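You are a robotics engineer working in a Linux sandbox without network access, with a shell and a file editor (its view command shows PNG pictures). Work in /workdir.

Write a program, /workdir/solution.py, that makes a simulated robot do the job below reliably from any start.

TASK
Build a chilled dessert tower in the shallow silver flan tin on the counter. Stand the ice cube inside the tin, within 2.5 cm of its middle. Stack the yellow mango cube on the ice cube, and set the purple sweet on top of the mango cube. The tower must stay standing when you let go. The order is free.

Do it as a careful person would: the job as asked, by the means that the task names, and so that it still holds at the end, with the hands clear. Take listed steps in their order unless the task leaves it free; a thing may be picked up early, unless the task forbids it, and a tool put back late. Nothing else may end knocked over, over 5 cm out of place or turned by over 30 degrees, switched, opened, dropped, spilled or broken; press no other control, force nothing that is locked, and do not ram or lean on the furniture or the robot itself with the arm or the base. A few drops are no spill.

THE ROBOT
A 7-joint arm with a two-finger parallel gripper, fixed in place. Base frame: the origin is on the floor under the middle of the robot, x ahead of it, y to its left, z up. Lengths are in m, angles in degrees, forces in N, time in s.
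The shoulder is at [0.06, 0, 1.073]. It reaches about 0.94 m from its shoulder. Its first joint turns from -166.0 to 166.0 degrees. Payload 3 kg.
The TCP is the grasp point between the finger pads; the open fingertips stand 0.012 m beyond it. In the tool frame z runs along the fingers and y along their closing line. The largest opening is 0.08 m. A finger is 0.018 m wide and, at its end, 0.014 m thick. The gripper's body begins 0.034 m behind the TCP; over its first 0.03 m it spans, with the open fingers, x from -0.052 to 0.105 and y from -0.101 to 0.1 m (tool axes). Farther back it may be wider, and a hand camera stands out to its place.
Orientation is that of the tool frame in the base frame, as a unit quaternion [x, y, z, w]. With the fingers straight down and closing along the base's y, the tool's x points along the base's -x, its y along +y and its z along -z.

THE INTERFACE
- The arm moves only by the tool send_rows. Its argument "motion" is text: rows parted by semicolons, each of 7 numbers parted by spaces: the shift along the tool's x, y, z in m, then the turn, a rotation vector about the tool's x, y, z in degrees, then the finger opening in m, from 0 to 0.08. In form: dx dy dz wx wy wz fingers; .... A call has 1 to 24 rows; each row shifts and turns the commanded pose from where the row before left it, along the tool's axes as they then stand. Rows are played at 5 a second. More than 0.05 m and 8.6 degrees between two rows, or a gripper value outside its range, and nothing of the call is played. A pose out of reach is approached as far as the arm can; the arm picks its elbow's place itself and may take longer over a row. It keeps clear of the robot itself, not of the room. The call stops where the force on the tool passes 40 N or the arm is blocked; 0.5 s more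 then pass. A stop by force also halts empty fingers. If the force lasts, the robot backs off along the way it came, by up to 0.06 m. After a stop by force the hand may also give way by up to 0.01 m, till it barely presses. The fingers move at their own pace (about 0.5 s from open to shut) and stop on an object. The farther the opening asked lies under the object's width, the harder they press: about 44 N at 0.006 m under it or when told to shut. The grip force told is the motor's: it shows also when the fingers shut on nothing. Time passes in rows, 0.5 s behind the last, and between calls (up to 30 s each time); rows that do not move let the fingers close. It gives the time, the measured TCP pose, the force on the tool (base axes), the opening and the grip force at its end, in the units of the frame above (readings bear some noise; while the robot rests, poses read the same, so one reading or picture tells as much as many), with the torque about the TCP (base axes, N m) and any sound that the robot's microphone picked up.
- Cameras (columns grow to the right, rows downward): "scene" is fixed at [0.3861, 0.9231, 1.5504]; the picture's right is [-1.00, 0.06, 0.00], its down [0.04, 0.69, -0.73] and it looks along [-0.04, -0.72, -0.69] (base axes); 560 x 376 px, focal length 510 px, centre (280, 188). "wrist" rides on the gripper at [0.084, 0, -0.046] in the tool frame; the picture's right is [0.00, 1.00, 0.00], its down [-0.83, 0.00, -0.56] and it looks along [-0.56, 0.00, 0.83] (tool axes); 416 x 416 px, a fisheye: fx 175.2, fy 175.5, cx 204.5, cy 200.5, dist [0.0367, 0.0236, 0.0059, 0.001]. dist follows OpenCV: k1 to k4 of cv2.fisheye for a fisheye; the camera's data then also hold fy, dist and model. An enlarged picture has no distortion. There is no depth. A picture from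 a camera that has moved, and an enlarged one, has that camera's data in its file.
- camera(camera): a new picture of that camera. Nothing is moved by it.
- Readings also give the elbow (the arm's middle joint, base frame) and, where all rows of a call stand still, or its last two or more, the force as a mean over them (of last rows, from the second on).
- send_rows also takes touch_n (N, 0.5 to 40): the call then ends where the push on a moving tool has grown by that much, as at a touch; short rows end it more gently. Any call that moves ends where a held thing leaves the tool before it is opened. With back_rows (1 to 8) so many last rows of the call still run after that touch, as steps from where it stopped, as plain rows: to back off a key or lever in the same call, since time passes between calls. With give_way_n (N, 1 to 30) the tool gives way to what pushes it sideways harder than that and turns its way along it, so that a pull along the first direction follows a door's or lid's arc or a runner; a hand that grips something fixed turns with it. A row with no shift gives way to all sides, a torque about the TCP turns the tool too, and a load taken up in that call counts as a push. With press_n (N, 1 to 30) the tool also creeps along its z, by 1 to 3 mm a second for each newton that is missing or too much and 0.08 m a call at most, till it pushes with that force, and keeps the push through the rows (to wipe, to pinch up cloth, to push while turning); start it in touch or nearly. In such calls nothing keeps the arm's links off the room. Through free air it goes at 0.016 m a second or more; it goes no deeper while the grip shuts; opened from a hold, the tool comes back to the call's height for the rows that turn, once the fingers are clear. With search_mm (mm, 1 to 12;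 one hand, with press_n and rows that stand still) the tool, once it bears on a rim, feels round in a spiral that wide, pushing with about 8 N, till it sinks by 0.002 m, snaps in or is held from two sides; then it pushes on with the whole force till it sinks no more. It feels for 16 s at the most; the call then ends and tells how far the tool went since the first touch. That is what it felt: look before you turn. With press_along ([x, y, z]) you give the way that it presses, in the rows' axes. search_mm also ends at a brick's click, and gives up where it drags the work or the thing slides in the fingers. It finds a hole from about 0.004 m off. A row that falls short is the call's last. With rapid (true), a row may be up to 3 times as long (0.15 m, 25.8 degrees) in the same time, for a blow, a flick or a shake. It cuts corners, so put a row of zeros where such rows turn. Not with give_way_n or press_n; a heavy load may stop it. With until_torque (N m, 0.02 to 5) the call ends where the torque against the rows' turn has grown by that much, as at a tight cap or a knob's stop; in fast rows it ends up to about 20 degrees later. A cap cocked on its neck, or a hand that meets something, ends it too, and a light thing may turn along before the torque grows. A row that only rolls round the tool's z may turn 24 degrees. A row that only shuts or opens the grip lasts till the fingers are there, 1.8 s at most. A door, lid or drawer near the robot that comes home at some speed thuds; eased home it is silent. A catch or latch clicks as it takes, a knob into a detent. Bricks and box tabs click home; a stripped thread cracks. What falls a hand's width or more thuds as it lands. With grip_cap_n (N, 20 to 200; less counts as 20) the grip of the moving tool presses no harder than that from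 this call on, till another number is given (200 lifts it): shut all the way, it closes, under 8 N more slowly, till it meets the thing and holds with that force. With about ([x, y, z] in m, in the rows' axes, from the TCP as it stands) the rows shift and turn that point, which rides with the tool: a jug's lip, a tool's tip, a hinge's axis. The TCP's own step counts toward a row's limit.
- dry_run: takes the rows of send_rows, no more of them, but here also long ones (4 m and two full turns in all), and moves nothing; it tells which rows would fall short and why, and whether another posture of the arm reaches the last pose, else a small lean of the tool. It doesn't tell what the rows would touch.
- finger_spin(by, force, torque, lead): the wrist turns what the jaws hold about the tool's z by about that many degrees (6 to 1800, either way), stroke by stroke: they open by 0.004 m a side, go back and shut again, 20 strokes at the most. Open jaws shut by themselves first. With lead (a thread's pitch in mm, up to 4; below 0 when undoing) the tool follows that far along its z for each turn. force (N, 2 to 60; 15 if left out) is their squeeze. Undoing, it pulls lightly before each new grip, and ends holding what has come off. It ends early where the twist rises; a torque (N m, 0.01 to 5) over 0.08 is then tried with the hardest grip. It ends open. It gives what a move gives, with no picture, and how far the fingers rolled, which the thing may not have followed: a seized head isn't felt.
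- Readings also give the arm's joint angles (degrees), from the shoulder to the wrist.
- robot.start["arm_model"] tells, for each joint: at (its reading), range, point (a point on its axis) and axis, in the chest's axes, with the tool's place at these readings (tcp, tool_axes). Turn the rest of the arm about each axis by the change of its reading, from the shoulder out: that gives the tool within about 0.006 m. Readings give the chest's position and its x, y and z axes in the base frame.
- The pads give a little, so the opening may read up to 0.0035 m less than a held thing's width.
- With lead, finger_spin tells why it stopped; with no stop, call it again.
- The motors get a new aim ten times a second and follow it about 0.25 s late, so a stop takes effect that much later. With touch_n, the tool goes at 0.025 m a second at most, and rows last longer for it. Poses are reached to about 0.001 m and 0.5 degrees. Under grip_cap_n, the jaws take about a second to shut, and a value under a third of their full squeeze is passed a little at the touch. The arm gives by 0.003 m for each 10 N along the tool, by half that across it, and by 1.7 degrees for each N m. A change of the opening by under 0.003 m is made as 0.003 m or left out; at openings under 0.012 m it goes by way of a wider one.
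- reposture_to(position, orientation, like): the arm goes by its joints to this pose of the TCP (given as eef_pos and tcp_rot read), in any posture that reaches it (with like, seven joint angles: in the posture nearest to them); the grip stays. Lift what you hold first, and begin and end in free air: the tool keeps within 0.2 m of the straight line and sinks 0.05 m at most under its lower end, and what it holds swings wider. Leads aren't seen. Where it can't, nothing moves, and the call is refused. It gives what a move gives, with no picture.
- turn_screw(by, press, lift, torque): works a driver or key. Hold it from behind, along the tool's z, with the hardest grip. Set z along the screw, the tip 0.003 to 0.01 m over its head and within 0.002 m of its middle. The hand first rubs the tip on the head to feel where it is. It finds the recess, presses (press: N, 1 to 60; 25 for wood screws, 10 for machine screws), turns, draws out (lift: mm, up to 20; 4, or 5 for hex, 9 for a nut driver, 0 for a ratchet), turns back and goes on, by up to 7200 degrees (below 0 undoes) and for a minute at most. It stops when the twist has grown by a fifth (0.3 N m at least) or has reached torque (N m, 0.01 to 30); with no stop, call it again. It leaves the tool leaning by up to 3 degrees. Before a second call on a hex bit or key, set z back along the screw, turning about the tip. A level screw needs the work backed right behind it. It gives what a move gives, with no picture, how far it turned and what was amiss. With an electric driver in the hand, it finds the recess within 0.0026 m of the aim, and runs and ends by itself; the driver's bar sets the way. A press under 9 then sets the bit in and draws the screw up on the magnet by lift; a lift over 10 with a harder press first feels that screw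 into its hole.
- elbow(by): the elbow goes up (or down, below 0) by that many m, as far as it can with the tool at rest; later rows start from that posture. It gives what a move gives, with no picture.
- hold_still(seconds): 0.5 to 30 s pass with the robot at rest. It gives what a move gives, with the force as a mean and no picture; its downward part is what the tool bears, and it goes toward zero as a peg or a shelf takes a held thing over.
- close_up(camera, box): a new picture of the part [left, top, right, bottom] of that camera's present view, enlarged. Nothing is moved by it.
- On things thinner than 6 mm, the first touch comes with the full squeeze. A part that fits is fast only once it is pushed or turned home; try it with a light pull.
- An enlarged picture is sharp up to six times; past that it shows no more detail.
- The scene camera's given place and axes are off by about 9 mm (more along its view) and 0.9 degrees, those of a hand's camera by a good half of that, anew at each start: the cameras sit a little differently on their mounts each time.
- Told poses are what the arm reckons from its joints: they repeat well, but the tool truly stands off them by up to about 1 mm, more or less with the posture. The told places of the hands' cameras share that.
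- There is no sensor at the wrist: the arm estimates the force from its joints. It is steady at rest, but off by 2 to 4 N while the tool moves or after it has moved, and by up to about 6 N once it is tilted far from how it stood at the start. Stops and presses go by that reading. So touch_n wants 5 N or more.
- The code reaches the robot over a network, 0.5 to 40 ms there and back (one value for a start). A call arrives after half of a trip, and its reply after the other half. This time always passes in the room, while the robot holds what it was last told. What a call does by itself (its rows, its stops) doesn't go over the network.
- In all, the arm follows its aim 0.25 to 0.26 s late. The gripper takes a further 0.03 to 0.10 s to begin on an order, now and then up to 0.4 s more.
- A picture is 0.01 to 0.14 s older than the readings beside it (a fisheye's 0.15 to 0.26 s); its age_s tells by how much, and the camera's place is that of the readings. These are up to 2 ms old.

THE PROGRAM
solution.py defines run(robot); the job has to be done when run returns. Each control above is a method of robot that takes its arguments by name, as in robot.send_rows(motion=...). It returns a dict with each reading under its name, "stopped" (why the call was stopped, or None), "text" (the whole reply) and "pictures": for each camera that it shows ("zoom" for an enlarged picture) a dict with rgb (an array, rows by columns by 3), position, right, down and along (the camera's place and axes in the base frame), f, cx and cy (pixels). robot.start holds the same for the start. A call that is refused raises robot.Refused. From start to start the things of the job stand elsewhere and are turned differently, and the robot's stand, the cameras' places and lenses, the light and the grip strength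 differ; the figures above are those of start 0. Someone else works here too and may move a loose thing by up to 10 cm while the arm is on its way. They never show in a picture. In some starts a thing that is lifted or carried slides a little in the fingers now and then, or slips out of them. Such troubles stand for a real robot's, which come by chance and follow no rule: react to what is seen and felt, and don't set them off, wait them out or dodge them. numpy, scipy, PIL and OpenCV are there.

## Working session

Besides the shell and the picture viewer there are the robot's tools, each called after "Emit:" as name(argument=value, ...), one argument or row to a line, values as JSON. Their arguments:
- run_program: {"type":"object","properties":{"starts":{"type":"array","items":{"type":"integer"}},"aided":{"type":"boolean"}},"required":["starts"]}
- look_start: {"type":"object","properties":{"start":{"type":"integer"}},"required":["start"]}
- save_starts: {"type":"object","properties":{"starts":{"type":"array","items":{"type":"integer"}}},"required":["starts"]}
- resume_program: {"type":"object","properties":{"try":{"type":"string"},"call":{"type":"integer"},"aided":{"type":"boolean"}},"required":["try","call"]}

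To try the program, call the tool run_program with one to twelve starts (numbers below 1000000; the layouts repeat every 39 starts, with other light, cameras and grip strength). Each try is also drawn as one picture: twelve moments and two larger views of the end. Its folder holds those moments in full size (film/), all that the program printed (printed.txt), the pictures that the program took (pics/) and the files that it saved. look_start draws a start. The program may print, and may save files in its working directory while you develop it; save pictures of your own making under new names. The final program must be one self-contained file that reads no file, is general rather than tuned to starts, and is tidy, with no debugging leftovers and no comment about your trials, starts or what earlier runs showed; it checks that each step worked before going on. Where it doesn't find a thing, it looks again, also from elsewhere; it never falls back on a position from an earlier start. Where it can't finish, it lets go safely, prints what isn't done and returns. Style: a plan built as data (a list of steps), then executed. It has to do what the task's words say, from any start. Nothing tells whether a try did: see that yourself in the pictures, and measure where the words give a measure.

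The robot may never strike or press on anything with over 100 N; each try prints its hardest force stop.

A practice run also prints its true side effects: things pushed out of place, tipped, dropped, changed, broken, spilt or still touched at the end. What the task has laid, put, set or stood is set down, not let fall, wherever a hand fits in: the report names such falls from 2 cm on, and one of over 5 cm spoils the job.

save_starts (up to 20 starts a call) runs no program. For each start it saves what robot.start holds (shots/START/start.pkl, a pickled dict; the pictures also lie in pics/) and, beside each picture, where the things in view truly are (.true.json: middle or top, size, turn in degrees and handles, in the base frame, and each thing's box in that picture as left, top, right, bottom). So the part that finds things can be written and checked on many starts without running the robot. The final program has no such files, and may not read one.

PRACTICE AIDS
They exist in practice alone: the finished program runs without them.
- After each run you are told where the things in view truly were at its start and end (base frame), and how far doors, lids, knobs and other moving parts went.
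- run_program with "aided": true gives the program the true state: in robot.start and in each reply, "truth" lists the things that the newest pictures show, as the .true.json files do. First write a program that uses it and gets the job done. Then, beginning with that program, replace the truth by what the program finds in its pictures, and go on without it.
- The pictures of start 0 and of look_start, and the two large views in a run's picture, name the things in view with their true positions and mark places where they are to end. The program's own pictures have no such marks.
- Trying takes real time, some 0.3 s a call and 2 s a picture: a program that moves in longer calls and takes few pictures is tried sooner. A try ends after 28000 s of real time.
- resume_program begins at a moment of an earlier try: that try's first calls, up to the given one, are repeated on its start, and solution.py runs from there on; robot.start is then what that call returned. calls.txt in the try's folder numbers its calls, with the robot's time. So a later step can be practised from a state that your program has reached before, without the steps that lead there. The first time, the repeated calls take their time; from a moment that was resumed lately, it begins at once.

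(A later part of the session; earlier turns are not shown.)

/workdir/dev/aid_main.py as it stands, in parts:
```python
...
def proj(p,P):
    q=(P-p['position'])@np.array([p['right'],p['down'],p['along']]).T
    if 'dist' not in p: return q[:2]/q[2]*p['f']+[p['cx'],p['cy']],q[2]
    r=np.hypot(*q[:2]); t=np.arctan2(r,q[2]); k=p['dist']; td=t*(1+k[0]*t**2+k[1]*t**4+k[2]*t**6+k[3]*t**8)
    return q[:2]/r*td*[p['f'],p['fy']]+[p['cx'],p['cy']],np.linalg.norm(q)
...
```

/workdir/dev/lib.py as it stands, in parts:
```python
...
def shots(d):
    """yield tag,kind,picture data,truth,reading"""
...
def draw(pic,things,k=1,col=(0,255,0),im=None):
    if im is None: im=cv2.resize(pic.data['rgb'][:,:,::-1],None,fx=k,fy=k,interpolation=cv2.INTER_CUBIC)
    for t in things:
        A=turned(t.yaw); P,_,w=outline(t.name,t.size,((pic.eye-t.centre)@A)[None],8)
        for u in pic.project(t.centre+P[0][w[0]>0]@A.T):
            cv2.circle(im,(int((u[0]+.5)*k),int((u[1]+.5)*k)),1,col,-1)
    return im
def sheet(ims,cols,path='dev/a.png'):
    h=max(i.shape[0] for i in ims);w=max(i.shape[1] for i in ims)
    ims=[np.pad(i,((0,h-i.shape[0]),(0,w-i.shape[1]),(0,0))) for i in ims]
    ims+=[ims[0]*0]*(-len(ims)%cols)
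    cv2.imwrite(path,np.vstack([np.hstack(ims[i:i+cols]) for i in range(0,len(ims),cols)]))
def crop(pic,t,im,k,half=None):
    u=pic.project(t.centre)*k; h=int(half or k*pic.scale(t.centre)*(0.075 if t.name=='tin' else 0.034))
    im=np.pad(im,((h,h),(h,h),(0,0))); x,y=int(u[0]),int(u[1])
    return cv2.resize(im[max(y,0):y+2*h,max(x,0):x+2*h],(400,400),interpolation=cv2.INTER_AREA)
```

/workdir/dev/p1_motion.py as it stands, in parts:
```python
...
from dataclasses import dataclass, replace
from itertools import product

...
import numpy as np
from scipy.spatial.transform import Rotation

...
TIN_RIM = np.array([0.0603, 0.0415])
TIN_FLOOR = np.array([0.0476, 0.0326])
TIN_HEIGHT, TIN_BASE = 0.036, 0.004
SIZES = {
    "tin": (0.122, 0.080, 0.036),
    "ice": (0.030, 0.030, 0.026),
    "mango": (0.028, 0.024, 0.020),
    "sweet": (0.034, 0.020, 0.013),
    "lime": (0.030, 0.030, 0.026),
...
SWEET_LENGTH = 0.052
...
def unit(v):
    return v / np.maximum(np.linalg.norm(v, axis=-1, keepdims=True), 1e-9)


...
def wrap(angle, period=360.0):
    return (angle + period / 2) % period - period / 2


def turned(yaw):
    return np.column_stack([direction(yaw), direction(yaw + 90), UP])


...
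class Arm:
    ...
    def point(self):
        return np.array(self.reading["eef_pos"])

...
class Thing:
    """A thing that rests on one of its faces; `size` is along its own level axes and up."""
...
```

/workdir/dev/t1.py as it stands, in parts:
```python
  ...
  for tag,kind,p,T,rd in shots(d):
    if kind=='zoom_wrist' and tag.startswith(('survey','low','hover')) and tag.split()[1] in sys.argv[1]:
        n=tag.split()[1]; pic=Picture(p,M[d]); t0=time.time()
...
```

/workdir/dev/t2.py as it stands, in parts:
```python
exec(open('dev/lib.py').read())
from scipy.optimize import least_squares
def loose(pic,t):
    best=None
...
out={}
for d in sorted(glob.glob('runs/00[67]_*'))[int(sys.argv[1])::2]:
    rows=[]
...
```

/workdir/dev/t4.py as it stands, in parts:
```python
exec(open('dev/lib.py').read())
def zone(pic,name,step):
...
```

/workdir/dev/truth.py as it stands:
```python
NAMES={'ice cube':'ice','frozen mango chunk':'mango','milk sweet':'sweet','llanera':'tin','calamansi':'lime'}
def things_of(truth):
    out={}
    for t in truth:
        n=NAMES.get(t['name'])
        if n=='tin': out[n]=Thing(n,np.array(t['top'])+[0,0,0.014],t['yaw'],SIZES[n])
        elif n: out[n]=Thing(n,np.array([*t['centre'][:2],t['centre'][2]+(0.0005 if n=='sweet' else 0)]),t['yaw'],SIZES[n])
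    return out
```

View /workdir/dev/a.png

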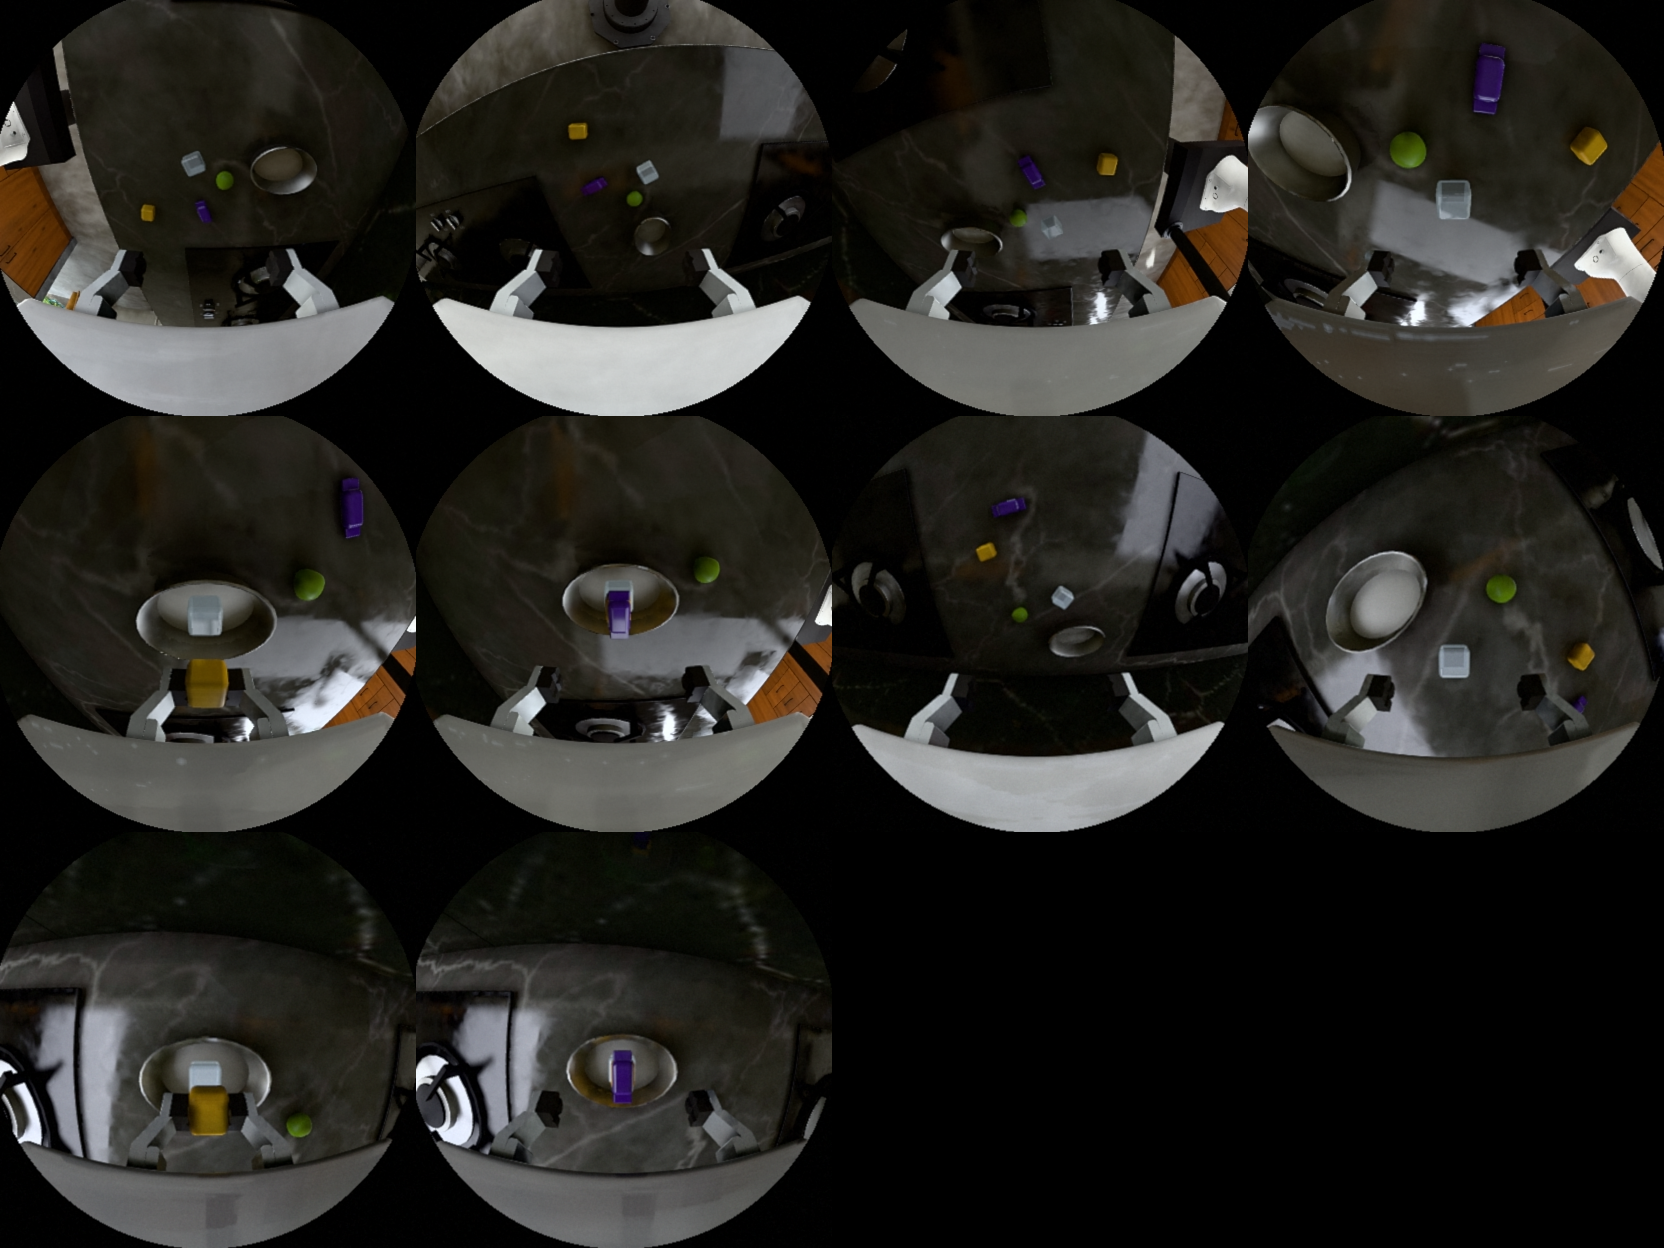

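```bash
cd /workdir; cp dev/p2_vision.py dev/p2_vision_old.py; cat > dev/p2_vision.py <<'E'


# ------------------------------------------------------------------ matching outlines in pictures

# A thing's tint is the smaller of two weighted sums of red, green and blue.
TINTS = {
    "mango": ((0.0, 1.0, -1.0), (3.0, -2.5, -0.5)),
    "sweet": ((0.15, -1.0, 0.85), (3.0, -3.0, 0.0)),
    "lime": ((0.0, 1.0, -1.0), (-2.5, 2.5, 0.0)),
}
BEVELS = {"ice": 0.0042, "mango": 0.0043, "sweet": 0.005, "lime": 0.012}
WRAPPER_END = (0.0114, 0.0178, 0.0026)
RIM_RADIUS = 0.001


def tint(name, rgb):
    return np.maximum((rgb @ np.float32(TINTS[name]).T).min(axis=-1), 0)


class Picture:
    """A picture with its camera; `mount` is a shift and a turn that correct the camera's data."""

    def __init__(self, data, mount=np.zeros(6)):
        self.data = data
        self.rgb = data["rgb"].astype(np.float32)
        self.told = np.array(data["position"]), np.column_stack([data["right"], data["down"], data["along"]])
        self.eye, self.axes = mounted(*self.told, mount)
        self.fields = {}

    def project(self, points):
        data = self.data
        x, y, z = np.moveaxis(((points - self.eye) @ self.axes).astype(np.float32), -1, 0)
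        if "dist" in data:
            aside = np.hypot(x, y) + 1e-9
            angle = np.arctan2(aside, z)
            scale = angle * np.polyval([*data["dist"][::-1], 1.0], angle * angle) / aside
        else:
            scale = 1 / np.maximum(z, 1e-3)
        pixels = [x * scale * data["f"] + data["cx"], y * scale * data.get("fy", data["f"]) + data["cy"]]
        return np.stack(pixels, axis=-1).astype(np.float32) - 0.5

    def shows(self, points):
        """Which of the points lie in the picture, short of its margin and of the hand."""
        pixels, limit = self.project(points), np.array(self.rgb.shape[1::-1]) - 8
        rays = unit(points - self.eye) @ self.axes
        clear = (rays[..., 2] > 0.5) & (rays[..., 1] < 0.55 * rays[..., 2]) if "dist" in self.data else rays[..., 2] > 0
        return clear & (pixels > 8).all(axis=-1) & (pixels < limit).all(axis=-1)

    def scale(self, point):
        """Pixels to the metre at this point."""
        across = 0.001 * unit(np.cross(point - self.eye, self.axes[:, :2].T))
        return float(np.linalg.norm(self.project(point + across) - self.project(point), axis=1).mean()) / 0.001

    def colour(self, point):
        """The name of the thing whose tint prevails around the point, if any."""
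        pixels = self.project(grid(point, 0.008, 0.002))
        rgb = cv2.remap(self.rgb, pixels[None], None, cv2.INTER_LINEAR)[0]
        strengths = {name: np.median(tint(name, rgb) / (rgb.max(axis=1) + 20)) for name in TINTS}
        return max(strengths, key=strengths.get) if max(strengths.values()) > 0.3 else None

    def edges(self, name, blur):
        """For a coloured thing, unit gradients of its tint; else edge directions with doubled angles."""
        key = name in TINTS and name, blur
        if key not in self.fields:
            image = tint(name, self.rgb)[..., None] if name in TINTS else self.rgb
            image = cv2.GaussianBlur(image, (0, 0), blur).reshape(image.shape)
            if name not in TINTS:
                image = image - cv2.GaussianBlur(image, (0, 0), 3 * blur)
            down, right = np.gradient(image * 2.5 * blur, axis=(0, 1))
            strength = np.sqrt((right ** 2 + down ** 2).mean(axis=2))
            peak = cv2.dilate(strength, np.ones((2 * int(2 * blur) + 1,) * 2, np.uint8))
            if name in TINTS:
                field = np.dstack([right, down]) / (peak + 12)[..., None]
            else:
                field = np.dstack([(right ** 2 - down ** 2).mean(axis=2), (2 * right * down).mean(axis=2)])
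                field /= (peak ** 2 + 5 ** 2)[..., None]
            self.fields[key] = field.astype(np.float32)
        return self.fields[key]

    def match(self, name, size, centres, axes, blur):
        """How well the thing's outline lies on edges of the picture (1 at best), for many poses."""
        eyes = np.einsum("nij,ni->nj", axes, self.eye - centres).astype(np.float32)
        points, tangents, weights = outline(name, size, eyes, 2 if len(centres) > 500 else 6)
        back = axes.transpose(0, 2, 1)
        pixels = self.project(centres[:, None] + points @ back)
        run = self.project(centres[:, None] + (points + 0.001 * tangents) @ back) - pixels
        length = np.hypot(run[..., 0], run[..., 1]) + 1e-6
        across, down = -run[..., 1] / length, run[..., 0] / length
        if name not in TINTS:
            across, down = across ** 2 - down ** 2, 2 * across * down
        found = cv2.remap(self.edges(name, blur), pixels, None, cv2.INTER_LINEAR)
        weights = weights * length
        return (weights * (found[..., 0] * across + found[..., 1] * down)).sum(axis=1) / (weights.sum(axis=1) + 1e-9)


def mounted(eye, axes, mount):
    return eye + axes @ mount[:3], axes @ Rotation.from_rotvec(mount[3:]).as_matrix()


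@cache
def box_edges(size, bevel, middle, count):
    """Samples along a bevelled box's edges: core point, both faces' normals, tangent and length."""
    half, basis = np.array(size) / 2 - bevel, np.eye(3)
    rows = [(middle + (2 * (i + 0.5) / count - 1) * half[k] * basis[k]
             + a * half[k - 2] * basis[k - 2] + b * half[k - 1] * basis[k - 1],
             a * basis[k - 2], b * basis[k - 1], a * b * basis[k], np.full(3, half[k] / count))
            for k in range(3) for a in (-1, 1) for b in (-1, 1) for i in range(count)]
    return np.array(rows, np.float32).transpose(1, 0, 2)


def box_outline(size, bevel, middle, eyes, count):
    """Points, clockwise tangents and weights along the silhouette of a bevelled box."""
    cores, first, second, tangents, lengths = box_edges(size, bevel, middle, count)
    to_first = eyes @ first.T - (cores * first).sum(axis=1)
    to_second = eyes @ second.T - (cores * second).sum(axis=1)
    share = bevel / (np.hypot(to_first, to_second) + 1e-9)
    points = cores + (share * np.abs(to_second))[..., None] * first + (share * np.abs(to_first))[..., None] * second
    return points, -np.sign(to_first)[..., None] * tangents, (to_first * to_second < 0) * lengths[:, 0]


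def sweet_outline(size, eyes, count):
    """The silhouettes of the body and of the wrapper's two flat ends, less the edges where they meet."""
    end = WRAPPER_END if size[1] > size[2] else (WRAPPER_END[0], WRAPPER_END[2], WRAPPER_END[1])
    parts = [box_outline(size, BEVELS["sweet"], (0, 0, 0), eyes, count)]
    parts += [box_outline(end, 0.001, (side * (SWEET_LENGTH - end[0]) / 2, 0, 0), eyes, count // 2) for side in (-1, 1)]
    points, tangents, weights = (np.concatenate(pieces, axis=1) for pieces in zip(*parts))
    return points, tangents, weights * ((tangents[..., 0] != 0) | (np.abs(points[..., 0]) > size[0] / 2 + 0.003))


def tin_outline(eyes, count):
    """Both sides of the tin's rim, and the part of its floor's edge that shows."""
    angles = np.linspace(0, 2 * np.pi, 8 * count, endpoint=False)
    circle = np.column_stack([np.cos(angles), np.sin(angles)])
    rim, floor = (np.insert(circle * half, 2, z - TIN_HEIGHT / 2, axis=1) for half, z in
                  ((TIN_RIM - RIM_RADIUS, TIN_HEIGHT - RIM_RADIUS), (TIN_FLOOR, TIN_BASE)))
    rim_tangent, floor_tangent = (np.roll(ring, -1, 0) - np.roll(ring, 1, 0) for ring in (rim, floor))
    side = RIM_RADIUS * unit(np.cross(rim_tangent, eyes[:, None] - rim))
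    rays = eyes[:, None] - floor
    exits = floor + rays * (TIN_HEIGHT - TIN_BASE) / rays[..., 2:]
    shows = np.linalg.norm(exits[..., :2] / (TIN_RIM - 0.003), axis=-1) < 1
    points = np.concatenate([rim + side, rim - side, floor + 0 * side], axis=1)
    weights = np.concatenate([np.ones(shows.shape), np.full(shows.shape, 0.5), shows], axis=1)
    return points, np.concatenate([rim_tangent, rim_tangent, floor_tangent]) / 0.02, weights


def outline(name, size, eyes, count):
    """The thing's outline in its own frame, as seen from each of the eyes."""
    if name == "tin":
        return tin_outline(eyes, count)
    if name == "sweet":
        return sweet_outline(size, eyes, count)
    return box_outline(size, BEVELS[name], (0, 0, 0), eyes, count)


def blur_for(step, scale):
    """The smoothing, in pixels, that suits a search in steps of this many metres."""
    return max(1.0, 2 ** (np.round(2 * np.log2(0.6 * step * scale)) / 2))


def climb(picture, thing, axes, freedoms, step):
    """Refine a pose along the given freedoms (rows: shift and turn); return centre, axes and score."""
    moves = np.array(list(product((0, -1, 1), repeat=len(freedoms)))) @ np.array(freedoms)
    centre, scale = thing.centre, picture.scale(thing.centre)
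    while step > 0.00012:
        turns = Rotation.from_rotvec(step * moves[:, 3:] / (0.4 * thing.size[0])).as_matrix()
        for _ in range(4):
            centres, rotations = centre + step * moves[:, :3], turns @ axes
            scores = picture.match(thing.name, thing.size, centres, rotations, blur_for(step, scale))
            best = scores.argmax()
            centre, axes = centres[best], rotations[best]
            if best == 0:
                break
        step /= 2
    return centre, axes, float(scores[best])


def settle(picture, thing, step, loose=False):
    """The thing, moved over its level to where it fits the picture; if loose, also along the line of sight."""
    freedoms = [(1, 0, 0, 0, 0, 0), (0, 1, 0, 0, 0, 0), (0, 0, 0, 0, 0, 1)]
    if loose:
        freedoms.append((*(thing.centre - picture.eye) / thing.size[0], 0, 0, 0))
    centre, axes, score = climb(picture, thing, turned(thing.yaw), freedoms, step)
    return replace(thing, centre=centre, yaw=np.degrees(np.arctan2(axes[1, 0], axes[0, 0])), score=score)


def grid(middle, reach, step):
    ticks = step * np.arange(-(reach // step), reach // step + 1)
    offsets = np.stack(np.meshgrid(ticks, ticks, [0.0]), axis=-1).reshape(-1, 3)
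    return middle + offsets[np.linalg.norm(offsets, axis=1) <= reach]


def search(picture, name, size, spots, step, count, loose=False):
    """The best separate matches for the thing with its centre near one of the spots, best first."""
    spots = spots[picture.shows(spots)]
    if not len(spots):
        return []
    period = 90 if size[0] == size[1] else 180
    yaws = np.linspace(0, period, int(np.ceil(np.radians(period) * 0.35 * size[0] / step)), endpoint=False)
    blur = blur_for(step, picture.scale(np.median(spots, axis=0)))
    batches = np.array_split(spots, 1 + len(spots) // 4000)
    scores = np.array([np.concatenate([
        picture.match(name, size, batch, np.broadcast_to(turned(yaw), (len(batch), 3, 3)), blur)
        for batch in batches]) for yaw in yaws])
    best, found = scores.max(axis=0), []
    while len(found) < count and best.max() > 0:
        at = best.argmax()
        rough = Thing(name, spots[at], yaws[scores[:, at].argmax()], size)
        found += [max((settle(picture, rough, step / part, loose) for part in (2, 4)), key=score_of)]
        best[np.linalg.norm(spots - spots[at], axis=1) < 1.5 * step + 0.15 * size[0]] = 0
    return sorted(found, key=score_of, reverse=True)


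def score_of(thing):
    return thing.score


def calibrate(sightings):
    """The mount that brings the sightings of each resting thing together at its level.

    A sighting holds the thing as it rests, the camera's told place and axes, and the
    thing's centre in the camera's frame.
    """
    marks = {id(sighting[0]): sighting[0] for sighting in sightings}
    index = [list(marks).index(id(sighting[0])) for sighting in sightings]
    eyes, axes, seen = (np.array([sighting[i] for sighting in sightings]) for i in (1, 2, 3))
    centres = np.array([thing.centre for thing in marks.values()])
    ranges = np.linalg.norm(seen, axis=1, keepdims=True)

    def misfit(values):
        mount, points = values[:6], centres + np.insert(values[6:].reshape(-1, 2), 2, 0, axis=1)
        eye, frame = mounted(eyes, axes, mount)
        expected = np.einsum("ni,nij->nj", points[index] - eye, frame)
        aside = (unit(expected) - unit(seen)) * ranges / 0.0005
        along = (np.linalg.norm(expected, axis=1, keepdims=True) / ranges - 1) / 0.012
        return np.concatenate([aside.ravel(), along.ravel(), mount / MOUNT_DOUBT])

    values = np.zeros(6 + 2 * len(marks))
    for loss in ("soft_l1", "cauchy"):
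        values = least_squares(misfit, values, loss=loss, f_scale=1.5, x_scale=0.001).x
    return values[:6]


MOUNT_DOUBT = np.array([0.004, 0.004, 0.007, 0.007, 0.007, 0.007])
E
python - <<'E'
s=open('/workdir/dev/p1_motion.py').read()
s=s.replace('from itertools import product','from functools import cache\nfrom itertools import product').replace('from scipy.spatial','from scipy.optimize import least_squares\nfrom scipy.spatial')
open('/workdir/dev/p1_motion.py','w').write(s)
E
cat > dev/t5.py <<'E'
exec(open('dev/lib.py').read())
def onlevel(pic,t,z):
    r=t.centre-pic.eye; return pic.eye+r*(z-pic.eye[2])/r[2]
SC={}
for d in sorted(glob.glob('runs/00[67]_*'))[int(sys.argv[1])::2]:
    S=[];L={};m=np.zeros(6);o=[];cal=False;t0=time.time()
    for tag,kind,p,T,rd in shots(d):
        if kind!='zoom_wrist': continue
        w,n=(tag.split()+[''])[:2]
        if w=='survey':
            pic=Picture(p); st=.005 if n=='tin' else .003
            f=search(pic,n,SIZES[n],grid(T[n].centre,0.025,st),st,2,True)[0]
            L.setdefault(n,replace(f,centre=onlevel(pic,f,T[n].centre[2])))
            S.append((L[n],*pic.told,(f.centre-pic.eye)@pic.axes)); SC.setdefault('survey '+n,[]).append(f.score)
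        elif w in('hover','low','over','done'):
            if not cal: m=calibrate(S); cal=True
            if w=='over': n={'ice':'tin','mango':'ice','sweet':'mango'}[n]
            pic=Picture(p,m); st=.004 if n=='tin' else .002
            f=search(pic,n,SIZES[n],grid(T[n].centre+[.001,.001,0],0.012,st),st,2,True)[0]
            e=1000*(onlevel(pic,f,T[n].centre[2])-T[n].centre)
            SC.setdefault(w+' '+n,[]).append(f.score); SC.setdefault('E '+w+' '+n,[]).append(np.hypot(*e[:2])); SC.setdefault('Z '+w+' '+n,[]).append(1000*(f.centre-T[n].centre)[2])
            SC.setdefault('Y '+w+' '+n,[]).append(abs(wrap(f.yaw-T[n].yaw,90 if n=='ice' else 180)))
            if np.hypot(*e[:2])>2 or abs(f.centre-T[n].centre)[2]>.005: o.append(f'{w} {n} {np.round(e[:2],1)} z{1000*(f.centre-T[n].centre)[2]:.1f} s{f.score:.2f}')
    print(d[5:],np.round(m[:3]*1000,1),np.round(np.degrees(m[3:]),2),o,'%.0fs'%(time.time()-t0),flush=True)
    pickle.dump(m,open(d+'/mount.pkl','wb'))
pickle.dump(SC,open('dev/sc%s.pkl'%sys.argv[1],'wb'))
E
cat > dev/t5s.py <<'E'
import pickle,numpy as np
a,b=[pickle.load(open(f'dev/sc{i}.pkl','rb')) for i in(0,1)]
for k in a:
    if k[:2] in('E ','Z ','Y '): continue
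    g=lambda k:np.round(np.percentile(a[k]+b[k],[0,10,50,90,100]),2)
    print(k.ljust(13),g(k),*([' E',g('E '+k)[2:].round(1),' Z',g('Z '+k).round(1),' Y',g('Y '+k)[2:].round(1)] if 'E '+k in a else []))
E
export OMP_NUM_THREADS=1; time (python dev/t5.py 0 & python dev/t5.py 1; wait); python dev/t5s.py
```

```text
006_start10 [-0.2  1.8 -1.9] [0.23 0.07 0.05] [] 3s
006_start1 [-2.  -1.1 -7.1] [-0.35 -0.29 -0.12] ['done ice [2.2 1.7] z-1.2 s0.71'] 4s
006_start2 [-2.5  4.6  0.9] [ 0.15 -0.09  0.  ] ['low mango [ 1.9 -1.1] z1.1 s0.69'] 4s
006_start12 [-5.9  6.4  1.5] [-0.06 -0.14  0.02] ['over tin [-0.8 -2.9] z-2.8 s0.31', 'low mango [-2.2 -0.1] z1.3 s0.62', 'hover mango [-2.1  0.1] z2.0 s0.67', 'low sweet [-1.9 -0.7] z0.7 s0.67', 'over mango [-2.  -0.4] z-1.9 s0.45'] 5s
006_start28 [ 2.1 -1.3 -7.2] [-0.28 -0.09 -0.14] ['low ice [-1.7 -0.8] z-6.2 s0.54', 'done ice [-1.8 -2.5] z-4.9 s0.58', 'over ice [-5.5 -2. ] z-19.1 s0.60'] 5s
006_start20 [  0.9  -0.1 -11.2] [ 0.46 -0.29 -0.2 ] ['over mango [-0.1 -0.9] z-8.5 s0.53'] 4s
006_start31 [  2.1  -1.3 -13.3] [0.69 0.12 0.02] ['done mango [ 0.3 -0.3] z-5.8 s0.80'] 4s
006_start3 [ 1.3 -1.5 -1.2] [-0.39 -0.08 -0.11] ['done mango [-2.1 -0.4] z-1.1 s0.75'] 4s
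006_start5 [ 1.4  2.  -4.3] [ 0.32 -0.2  -0.17] ['low ice [ 0.5 -2.7] z-7.7 s0.55', 'low sweet [-0.8 -1.9] z-1.0 s0.65'] 4s
006_start4 [ 0.  -1.1 -0.9] [-0.29 -0.21 -0.15] ['hover mango [-1.3 -1.6] z1.7 s0.74', 'done mango [-1.  -1.7] z-0.5 s0.75'] 4s
006_start8 [ 1.   0.  -4.3] [ 0.49 -0.13 -0.12] ['over tin [-2.1 -0.5] z-0.6 s0.35', 'over mango [-0.9 -0.2] z-6.0 s0.34'] 4s
006_start6 [ 0.5 -0.8  2.7] [-0.14 -0.13 -0.1 ] [] 4s
007_start48 [ 1.3  7.5 -3.2] [-0.09  0.1   0.02] ['over mango [-1.9 -1. ] z-1.1 s0.74'] 4s
007_start46 [-5.8  6.3 -1. ] [-0.08 -0.63 -0.1 ] ['over ice [-0.3 -0.7] z-8.7 s0.67'] 4s
007_start50 [-5.1  6.1 -7.5] [ 0.05 -0.1   0.03] ['hover ice [-0.9  2.1] z-0.6 s0.81', 'done ice [-1.1  1.9] z-1.1 s0.71'] 4s
007_start49 [-2.   3.7 -1.5] [-0.03 -0.31 -0.11] ['over tin [1.2 1.9] z-3.2 s0.33', 'hover sweet [ 1.9 -1. ] z-1.4 s0.69', 'low sweet [ 2.3 -0.9] z-0.8 s0.65', 'over mango [ 2.1 -0.8] z-1.6 s0.81'] 3s
007_start54 [ 1.3  4.6 -1.5] [-0.34 -0.2  -0.18] [] 4s
007_start53 [ 1.9 -1.4 -6.3] [-0.03 -0.08 -0.13] [] 4s
007_start56 [ -1.1   5.4 -15.2] [ 0.24 -0.04  0.01] ['low ice [1.1 1.9] z0.4 s0.57'] 4s
007_start55 [-4.1 -1.  -0.1] [-0.13 -0.72 -0.11] ['hover mango [-1.9  1.3] z1.1 s0.78', 'done mango [-2.1  0.9] z-0.5 s0.75', 'over mango [-1.5  2.4] z0.5 s0.82'] 4s
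007_start58 [-1.   0.6  1. ] [-0.09  0.42  0.28] ['over tin [-0.6 -2.4] z-2.6 s0.39', 'over mango [1.2 1.6] z0.0 s0.83'] 4s
007_start57 [ -1.6  -0.1 -10.2] [-0.36  0.08  0.1 ] ['done ice [1.  2.4] z-1.1 s0.65'] 4s
007_start70 [ 1.2  5.3 -7.7] [-0.17  0.04 -0.  ] [] 3s
007_start60 [-1.9  1.1 -8.9] [-0.01  0.31  0.28] [] 3s
survey ice    [0.37 0.58 0.78 0.81 0.84]
survey mango  [0.08 0.71 0.76 0.79 0.81]
survey sweet  [0.46 0.54 0.66 0.7  0.73]
survey tin    [0.17 0.36 0.5  0.6  0.65]
hover ice     [0.67 0.71 0.85 0.87 0.88]  E [1.2 1.8 2.3]  Z [-2.1 -1.5  0.2  0.6  1.2]  Y [0.3 0.6 1.8]
low ice       [0.53 0.56 0.83 0.87 0.87]  E [1.2 1.8 2.7]  Z [-7.8 -1.   0.   1.1  1.8]  Y [0.2 0.7 1.2]
over tin      [0.31 0.35 0.44 0.54 0.58]  E [1.1 2.2 3. ]  Z [-3.2 -2.2 -0.   1.3  2.2]  Y [0.4 2.3 3.5]
done ice      [0.55 0.59 0.71 0.76 0.85]  E [1.2 2.5 3.1]  Z [-4.9 -1.2  0.3  1.6  2.1]  Y [0.4 0.8 1. ]
hover mango   [0.61 0.67 0.75 0.79 0.81]  E [1.1 2.  2.2]  Z [-3.4  0.   1.1  2.2  2.7]  Y [0.3 0.6 0.6]
low mango     [0.54 0.64 0.7  0.75 0.79]  E [1.2 1.9 2.2]  Z [-1.1 -0.7  0.   1.   1.3]  Y [0.3 0.6 0.9]
over ice      [0.6  0.62 0.72 0.78 0.85]  E [1.2 1.7 5.9]  Z [-19.   -2.4   0.    1.6   1.7]  Y [0.2 1.2 2.2]
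done mango    [0.7  0.73 0.75 0.8  0.81]  E [1.3 2.  2.3]  Z [-5.8 -3.7 -1.4  0.9  1.1]  Y [0.2 0.7 1. ]
hover sweet   [0.56 0.64 0.7  0.74 0.77]  E [1.  1.8 2.1]  Z [-3.8 -1.9 -1.   0.4  0.6]  Y [0.3 1.1 1.4]
low sweet     [0.49 0.58 0.65 0.7  0.72]  E [1.2 2.  2.4]  Z [-2.7 -2.4 -0.8  0.5  1.4]  Y [0.4 0.9 1.1]
over mango    [0.34 0.55 0.78 0.81 0.83]  E [1.4 2.1 2.8]  Z [-8.5 -3.6 -1.4  0.   1.1]  Y [0.3 0.7 3.3]
done sweet    [0.6  0.63 0.69 0.71 0.75]  E [1.1 1.8 1.9]  Z [-4.2 -3.4 -2.4 -1.8 -0.5]  Y [0.4 0.7 1.2]
real	0m47.156s
user	1m28.161s
sys	0m4.393s
```

```bash
cd /workdir; cat > dev/t6.py <<'E'
exec(open('dev/lib.py').read())
SC={};ims=[]
for d in sorted(glob.glob('runs/00[67]_*')):
    m=pickle.load(open(d+'/mount.pkl','rb'));o=[]
    for tag,kind,p,T,rd in shots(d):
        if kind!='zoom_wrist': continue
        w,n=(tag.split()+[''])[:2]
        if w in('hover','low','over','done'):
            if w=='over': n={'ice':'tin','mango':'ice','sweet':'mango'}[n]
            pic=Picture(p,m); st=.004 if n=='tin' else .002
            c=T[n].centre.copy()
            if n=='sweet': c[2]-=0.0005*(w=='done')
            f=search(pic,n,SIZES[n],grid(c+[.001,.001,0],0.012,st),st,2)[0]
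            e=1000*(f.centre-T[n].centre)
            SC.setdefault(w+' '+n,[]).append(f.score); SC.setdefault('E '+w+' '+n,[]).append(np.hypot(*e[:2])); SC.setdefault('Z '+w+' '+n,[]).append(0)
            SC.setdefault('Y '+w+' '+n,[]).append(abs(wrap(f.yaw-T[n].yaw,90 if n=='ice' else 180)))
            if (np.hypot(*e[:2])>2.6 or f.score<(.33 if n=='tin' else .53)) or pic.colour(f.centre)!=(n if n in TINTS else None):
                print(d,w,n,np.round(e[:2],1),round(f.score,2),pic.colour(f.centre)); ims.append(crop(pic,f,draw(pic,[f],2),2))
pickle.dump(SC,open('dev/sc0.pkl','wb'));pickle.dump({k:[] for k in SC},open('dev/sc1.pkl','wb'))
sheet(ims[:16],4)
E
python dev/t6.py; python dev/t5s.py
```

```text
runs/006_start1 done ice [2.1 1.6] 0.7 None
runs/006_start12 over tin [0.  1.9] 0.3 None
runs/006_start12 over ice [-3.2 -1.4] 0.62 None
runs/006_start12 over mango [-2.2 -0.4] 0.45 mango
runs/006_start2 low ice [-2.1  0.9] 0.47 None
runs/006_start2 low sweet [ 0. -2.] 0.56 None
runs/006_start2 done sweet [ 0.1 -0.6] 0.62 None
runs/006_start20 over mango [ 0.9 -0.6] 0.49 mango
runs/006_start28 low ice [-1.  -1.1] 0.42 None
runs/006_start28 done ice [-4.5 -0.3] 0.44 None
runs/006_start28 over ice [1.1 0.6] 0.51 None
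runs/006_start3 over tin [-2.6  1.9] 0.39 None
runs/006_start31 hover sweet [0.6 1. ] 0.64 None
runs/006_start31 low sweet [0.5 0.5] 0.55 None
runs/006_start5 low ice [-0.9 -2.8] 0.4 None
runs/006_start6 hover sweet [1.  0.6] 0.68 None
runs/006_start8 done ice [-1.4  2.5] 0.57 None
runs/006_start8 over mango [-1.3 -0.9] 0.3 mango
runs/007_start46 low sweet [-0.1  1. ] 0.69 None
runs/007_start46 done sweet [-0.2  1.5] 0.64 None
runs/007_start49 over tin [1.8 1.8] 0.3 None
runs/007_start49 hover sweet [ 1.9 -1.1] 0.67 None
runs/007_start53 low sweet [-0.1 -0.6] 0.43 None
runs/007_start54 hover sweet [-1. -1.] 0.69 None
runs/007_start54 low sweet [-0.9 -0.6] 0.67 None
runs/007_start54 done sweet [-0.3 -0.4] 0.65 None
runs/007_start55 hover sweet [-1.1  0.8] 0.74 None
runs/007_start55 over mango [-1.5  2.5] 0.82 mango
runs/007_start55 done sweet [-0.7  1.8] 0.69 None
runs/007_start56 done ice [0.3 1.2] 0.5 None
runs/007_start57 done sweet [ 0.8 -0.5] 0.62 None
runs/007_start60 low ice [ 0.4 -0.2] 0.5 None
runs/007_start60 over tin [ 2. -1.] 0.31 None
runs/007_start60 low sweet [-0.4 -0.4] 0.45 None
runs/007_start60 done sweet [-1.6 -0.5] 0.58 None
runs/007_start70 hover sweet [0.2 0.6] 0.62 None
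runs/007_start70 low sweet [0.4 0.7] 0.56 None
hover ice     [0.63 0.7  0.81 0.85 0.87]  E [1.2 1.8 2.3]  Z [0. 0. 0. 0. 0.]  Y [0.4 1.  1.8]
low ice       [0.4  0.48 0.75 0.83 0.85]  E [1.2 2.  2.9]  Z [0. 0. 0. 0. 0.]  Y [0.4 1.1 1.2]
over tin      [0.3  0.32 0.43 0.52 0.58]  E [1.1 2.2 3.2]  Z [0. 0. 0. 0. 0.]  Y [0.5 3.2 4.9]
done ice      [0.44 0.57 0.66 0.74 0.85]  E [1.3 2.6 4.5]  Z [0. 0. 0. 0. 0.]  Y [0.4 1.  1.4]
hover mango   [0.58 0.66 0.75 0.78 0.81]  E [1.2 1.9 2.2]  Z [0. 0. 0. 0. 0.]  Y [0.3 0.6 1.2]
low mango     [0.54 0.64 0.69 0.75 0.78]  E [1.2 1.9 2.5]  Z [0. 0. 0. 0. 0.]  Y [0.4 0.8 1. ]
over ice      [0.51 0.61 0.67 0.75 0.81]  E [1.2 1.7 3.5]  Z [0. 0. 0. 0. 0.]  Y [0.4 0.8 2.2]
done mango    [0.65 0.7  0.74 0.78 0.8 ]  E [1.3 2.  2.3]  Z [0. 0. 0. 0. 0.]  Y [0.4 0.8 1. ]
hover sweet   [0.54 0.63 0.69 0.74 0.77]  E [1.1 1.9 2.2]  Z [0. 0. 0. 0. 0.]  Y [0.3 0.9 1.3]
low sweet     [0.43 0.55 0.65 0.69 0.71]  E [1.1 2.  2.4]  Z [0. 0. 0. 0. 0.]  Y [0.4 0.7 1.1]
over mango    [0.3  0.51 0.75 0.8  0.83]  E [1.4 2.1 2.9]  Z [0. 0. 0. 0. 0.]  Y [0.3 1.3 4. ]
done sweet    [0.58 0.62 0.66 0.69 0.74]  E [1.3 1.9 2.4]  Z [0. 0. 0. 0. 0.]  Y [0.3 0.6 0.8]
```

View /workdir/dev/a.png

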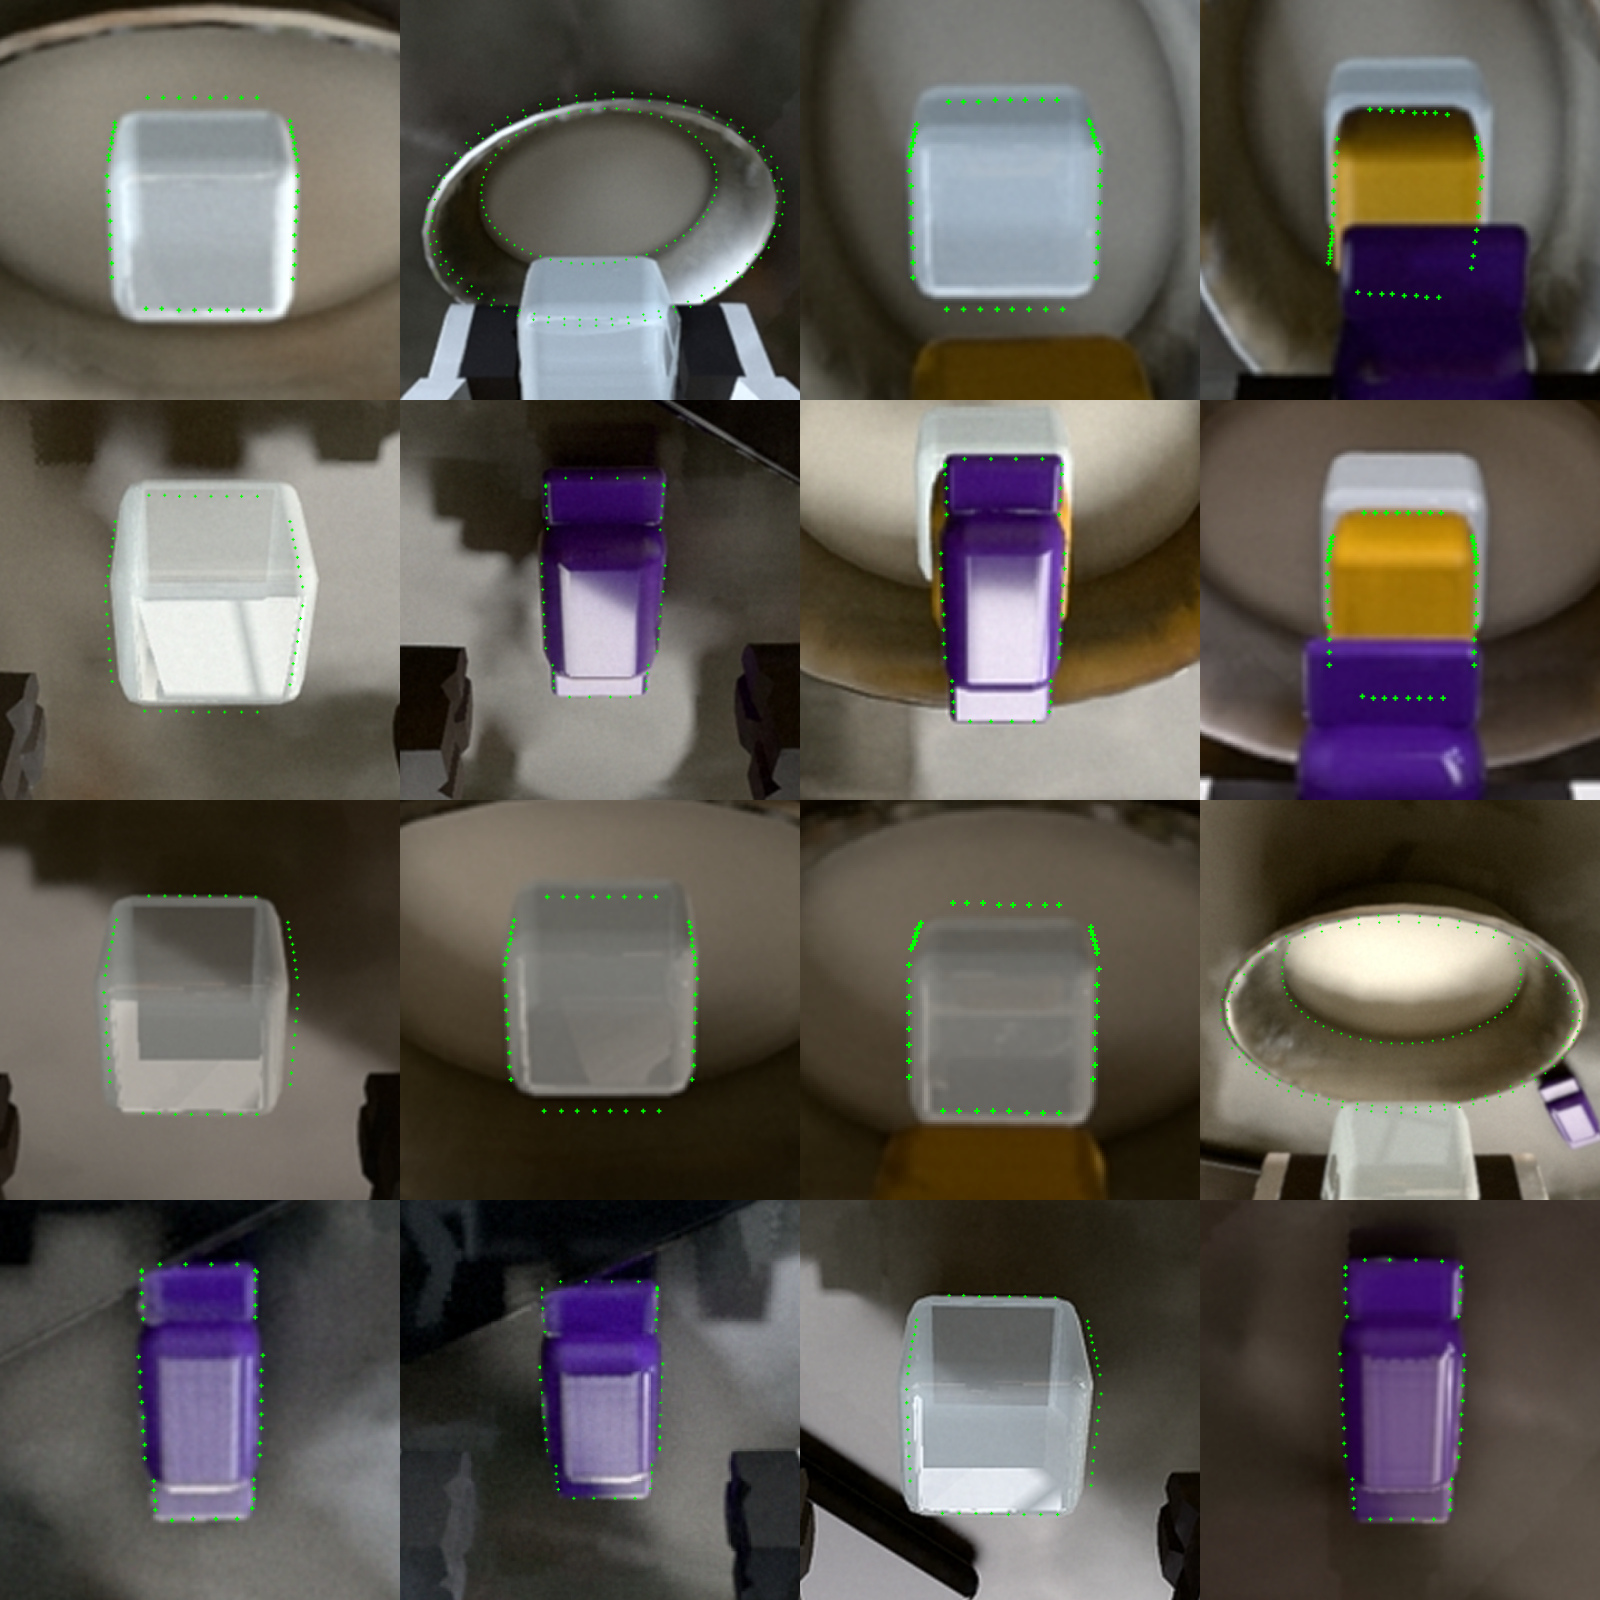

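```bash
cd /workdir; cat > dev/t7.py <<'E'
exec(open('dev/lib.py').read())
src=open('dev/p2_vision.py').read()
D=[]
for d in sorted(glob.glob('runs/00[67]_*')):
    m=pickle.load(open(d+'/mount.pkl','rb'))
    for tag,kind,p,T,rd in shots(d):
        if kind!='zoom_wrist': continue
        w,n=(tag.split()+[''])[:2]
        if w in('hover','low','over','done','survey'):
            if w=='over': n={'ice':'tin','mango':'ice','sweet':'mango'}[n]
            if n==sys.argv[1]: D.append((d,w,p,m,T[n]))
FINE='''
def polish(picture, thing, loose):
    spots = grid(thing.centre, 0.1 * thing.size[0] ** 0.5 * 0.2, 0.0004 if thing.name!='tin' else .0007)
    axes = np.broadcast_to(turned(thing.yaw), (len(spots), 3, 3))
    scores = picture.match(thing.name, thing.size, spots, axes, blur_for(0.0004, picture.scale(thing.centre)))
    return settle(picture, replace(thing, centre=spots[scores.argmax()]), 0.0005, loose)
'''
V={'base':[], 'nohp':[('image = image - cv2.GaussianBlur(image, (0, 0), 3 * blur)','pass')],
'wide':[('2 * int(2 * blur) + 1','2 * int(4 * blur) + 1')],
'nohp wide':[('image = image - cv2.GaussianBlur(image, (0, 0), 3 * blur)','pass'),('2 * int(2 * blur) + 1','2 * int(3 * blur) + 1')],
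'hp5':[('3 * blur)','6 * blur)')],
}
for vn,reps in V.items():
  s=src
  for a,b in reps: assert a in s; s=s.replace(a,b)
  exec(s+FINE)
  R=[]
  for d,w,p,m,t in D:
    n=t.name; pic=Picture(p,m); st=.004 if n=='tin' else .002
    f=search(pic,n,SIZES[n],grid(t.centre+[.001,.001,0],0.012,st),st,2)[0]
    g=polish(pic,f,False); h=polish(pic,g,True)
    far=search(pic,n,SIZES[n],grid(t.centre+[.025,.025,0],0.012,st),st,1)
    R.append((f.score,1000*np.linalg.norm((f.centre-t.centre)[:2]),g.score,1000*np.linalg.norm((g.centre-t.centre)[:2]),h.score,1000*abs(h.centre-t.centre)[2],far[0].score if far else 0))
  R=np.array(R); P=lambda i,q:np.round(np.percentile(R[:,i],q),2)
  print(sys.argv[1],vn.ljust(10),'s',P(0,[0,5,50]),'e',P(1,[50,90,97,100]),'| s',P(2,[0,5,50]),'e',P(3,[50,90,97,100]),'| s',P(4,[0,5,50]),'z',P(5,[50,97,100]),'false',P(6,[50,100]),flush=True)
E
export OMP_NUM_THREADS=1; time (python dev/t7.py ice & python dev/t7.py tin; wait)
```

```text
tin base       s [0.16 0.3  0.49] e [ 1.48  2.88  3.97 10.43] | s [0.16 0.31 0.49] e [ 1.48  2.88  4.17 10.43] | s [0.16 0.31 0.5 ] z [0.55 2.09 2.57] false [0.11 0.24]
ice base       s [0.18 0.46 0.74] e [1.23 2.31 3.4  5.54] | s [0.18 0.53 0.75] e [1.19 1.99 2.34 3.01] | s [0.19 0.57 0.78] z [0.75 2.13 2.73] false [0.14 0.29]
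tin nohp       s [0.12 0.32 0.53] e [ 1.34  2.68  3.41 10.96] | s [0.12 0.32 0.53] e [ 1.34  2.65  3.36 10.96] | s [0.13 0.32 0.55] z [0.66 2.01 3.89] false [0.13 0.26]
ice nohp       s [0.3  0.6  0.84] e [1.18 1.9  2.41 3.01] | s [0.3  0.63 0.84] e [1.18 1.88 2.34 2.69] | s [0.3  0.67 0.86] z [0.91 2.29 4.54] false [0.19 0.43]
tin wide       s [0.08 0.27 0.42] e [1.37 2.43 3.16 8.11] | s [0.09 0.27 0.42] e [1.38 2.43 3.16 9.43] | s [0.09 0.28 0.43] z [0.57 1.87 4.84] false [0.08 0.14]
ice wide       s [0.16 0.44 0.72] e [1.18 1.99 2.47 8.72] | s [0.16 0.45 0.72] e [1.15 1.91 2.47 8.72] | s [0.17 0.51 0.76] z [0.89 2.22 4.54] false [0.14 0.24]
tin nohp wide  s [0.12 0.3  0.49] e [ 1.33  2.71  3.92 10.25] | s [0.12 0.32 0.49] e [ 1.31  2.64  3.43 10.25] | s [0.12 0.34 0.51] z [0.64 2.04 5.07] false [0.12 0.23]
ice nohp wide  s [0.29 0.58 0.82] e [1.15 1.9  2.41 3.01] | s [0.29 0.6  0.82] e [1.15 1.88 2.34 2.69] | s [0.29 0.64 0.84] z [0.91 2.32 9.15] false [0.18 0.4 ]
tin hp5        s [0.17 0.32 0.52] e [1.43 2.91 4.25 6.18] | s [0.17 0.34 0.52] e [1.43 2.76 3.94 6.18] | s [0.17 0.35 0.54] z [0.57 2.46 5.53] false [0.12 0.28]
ice hp5        s [0.24 0.52 0.79] e [1.27 2.29 3.63 5.54] | s [0.3  0.58 0.79] e [1.19 1.95 2.41 3.01] | s [0.3  0.61 0.82] z [0.75 2.13 2.45] false [0.14 0.31]
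real	1m59.432s
user	3m24.738s
sys	0m17.570s
```

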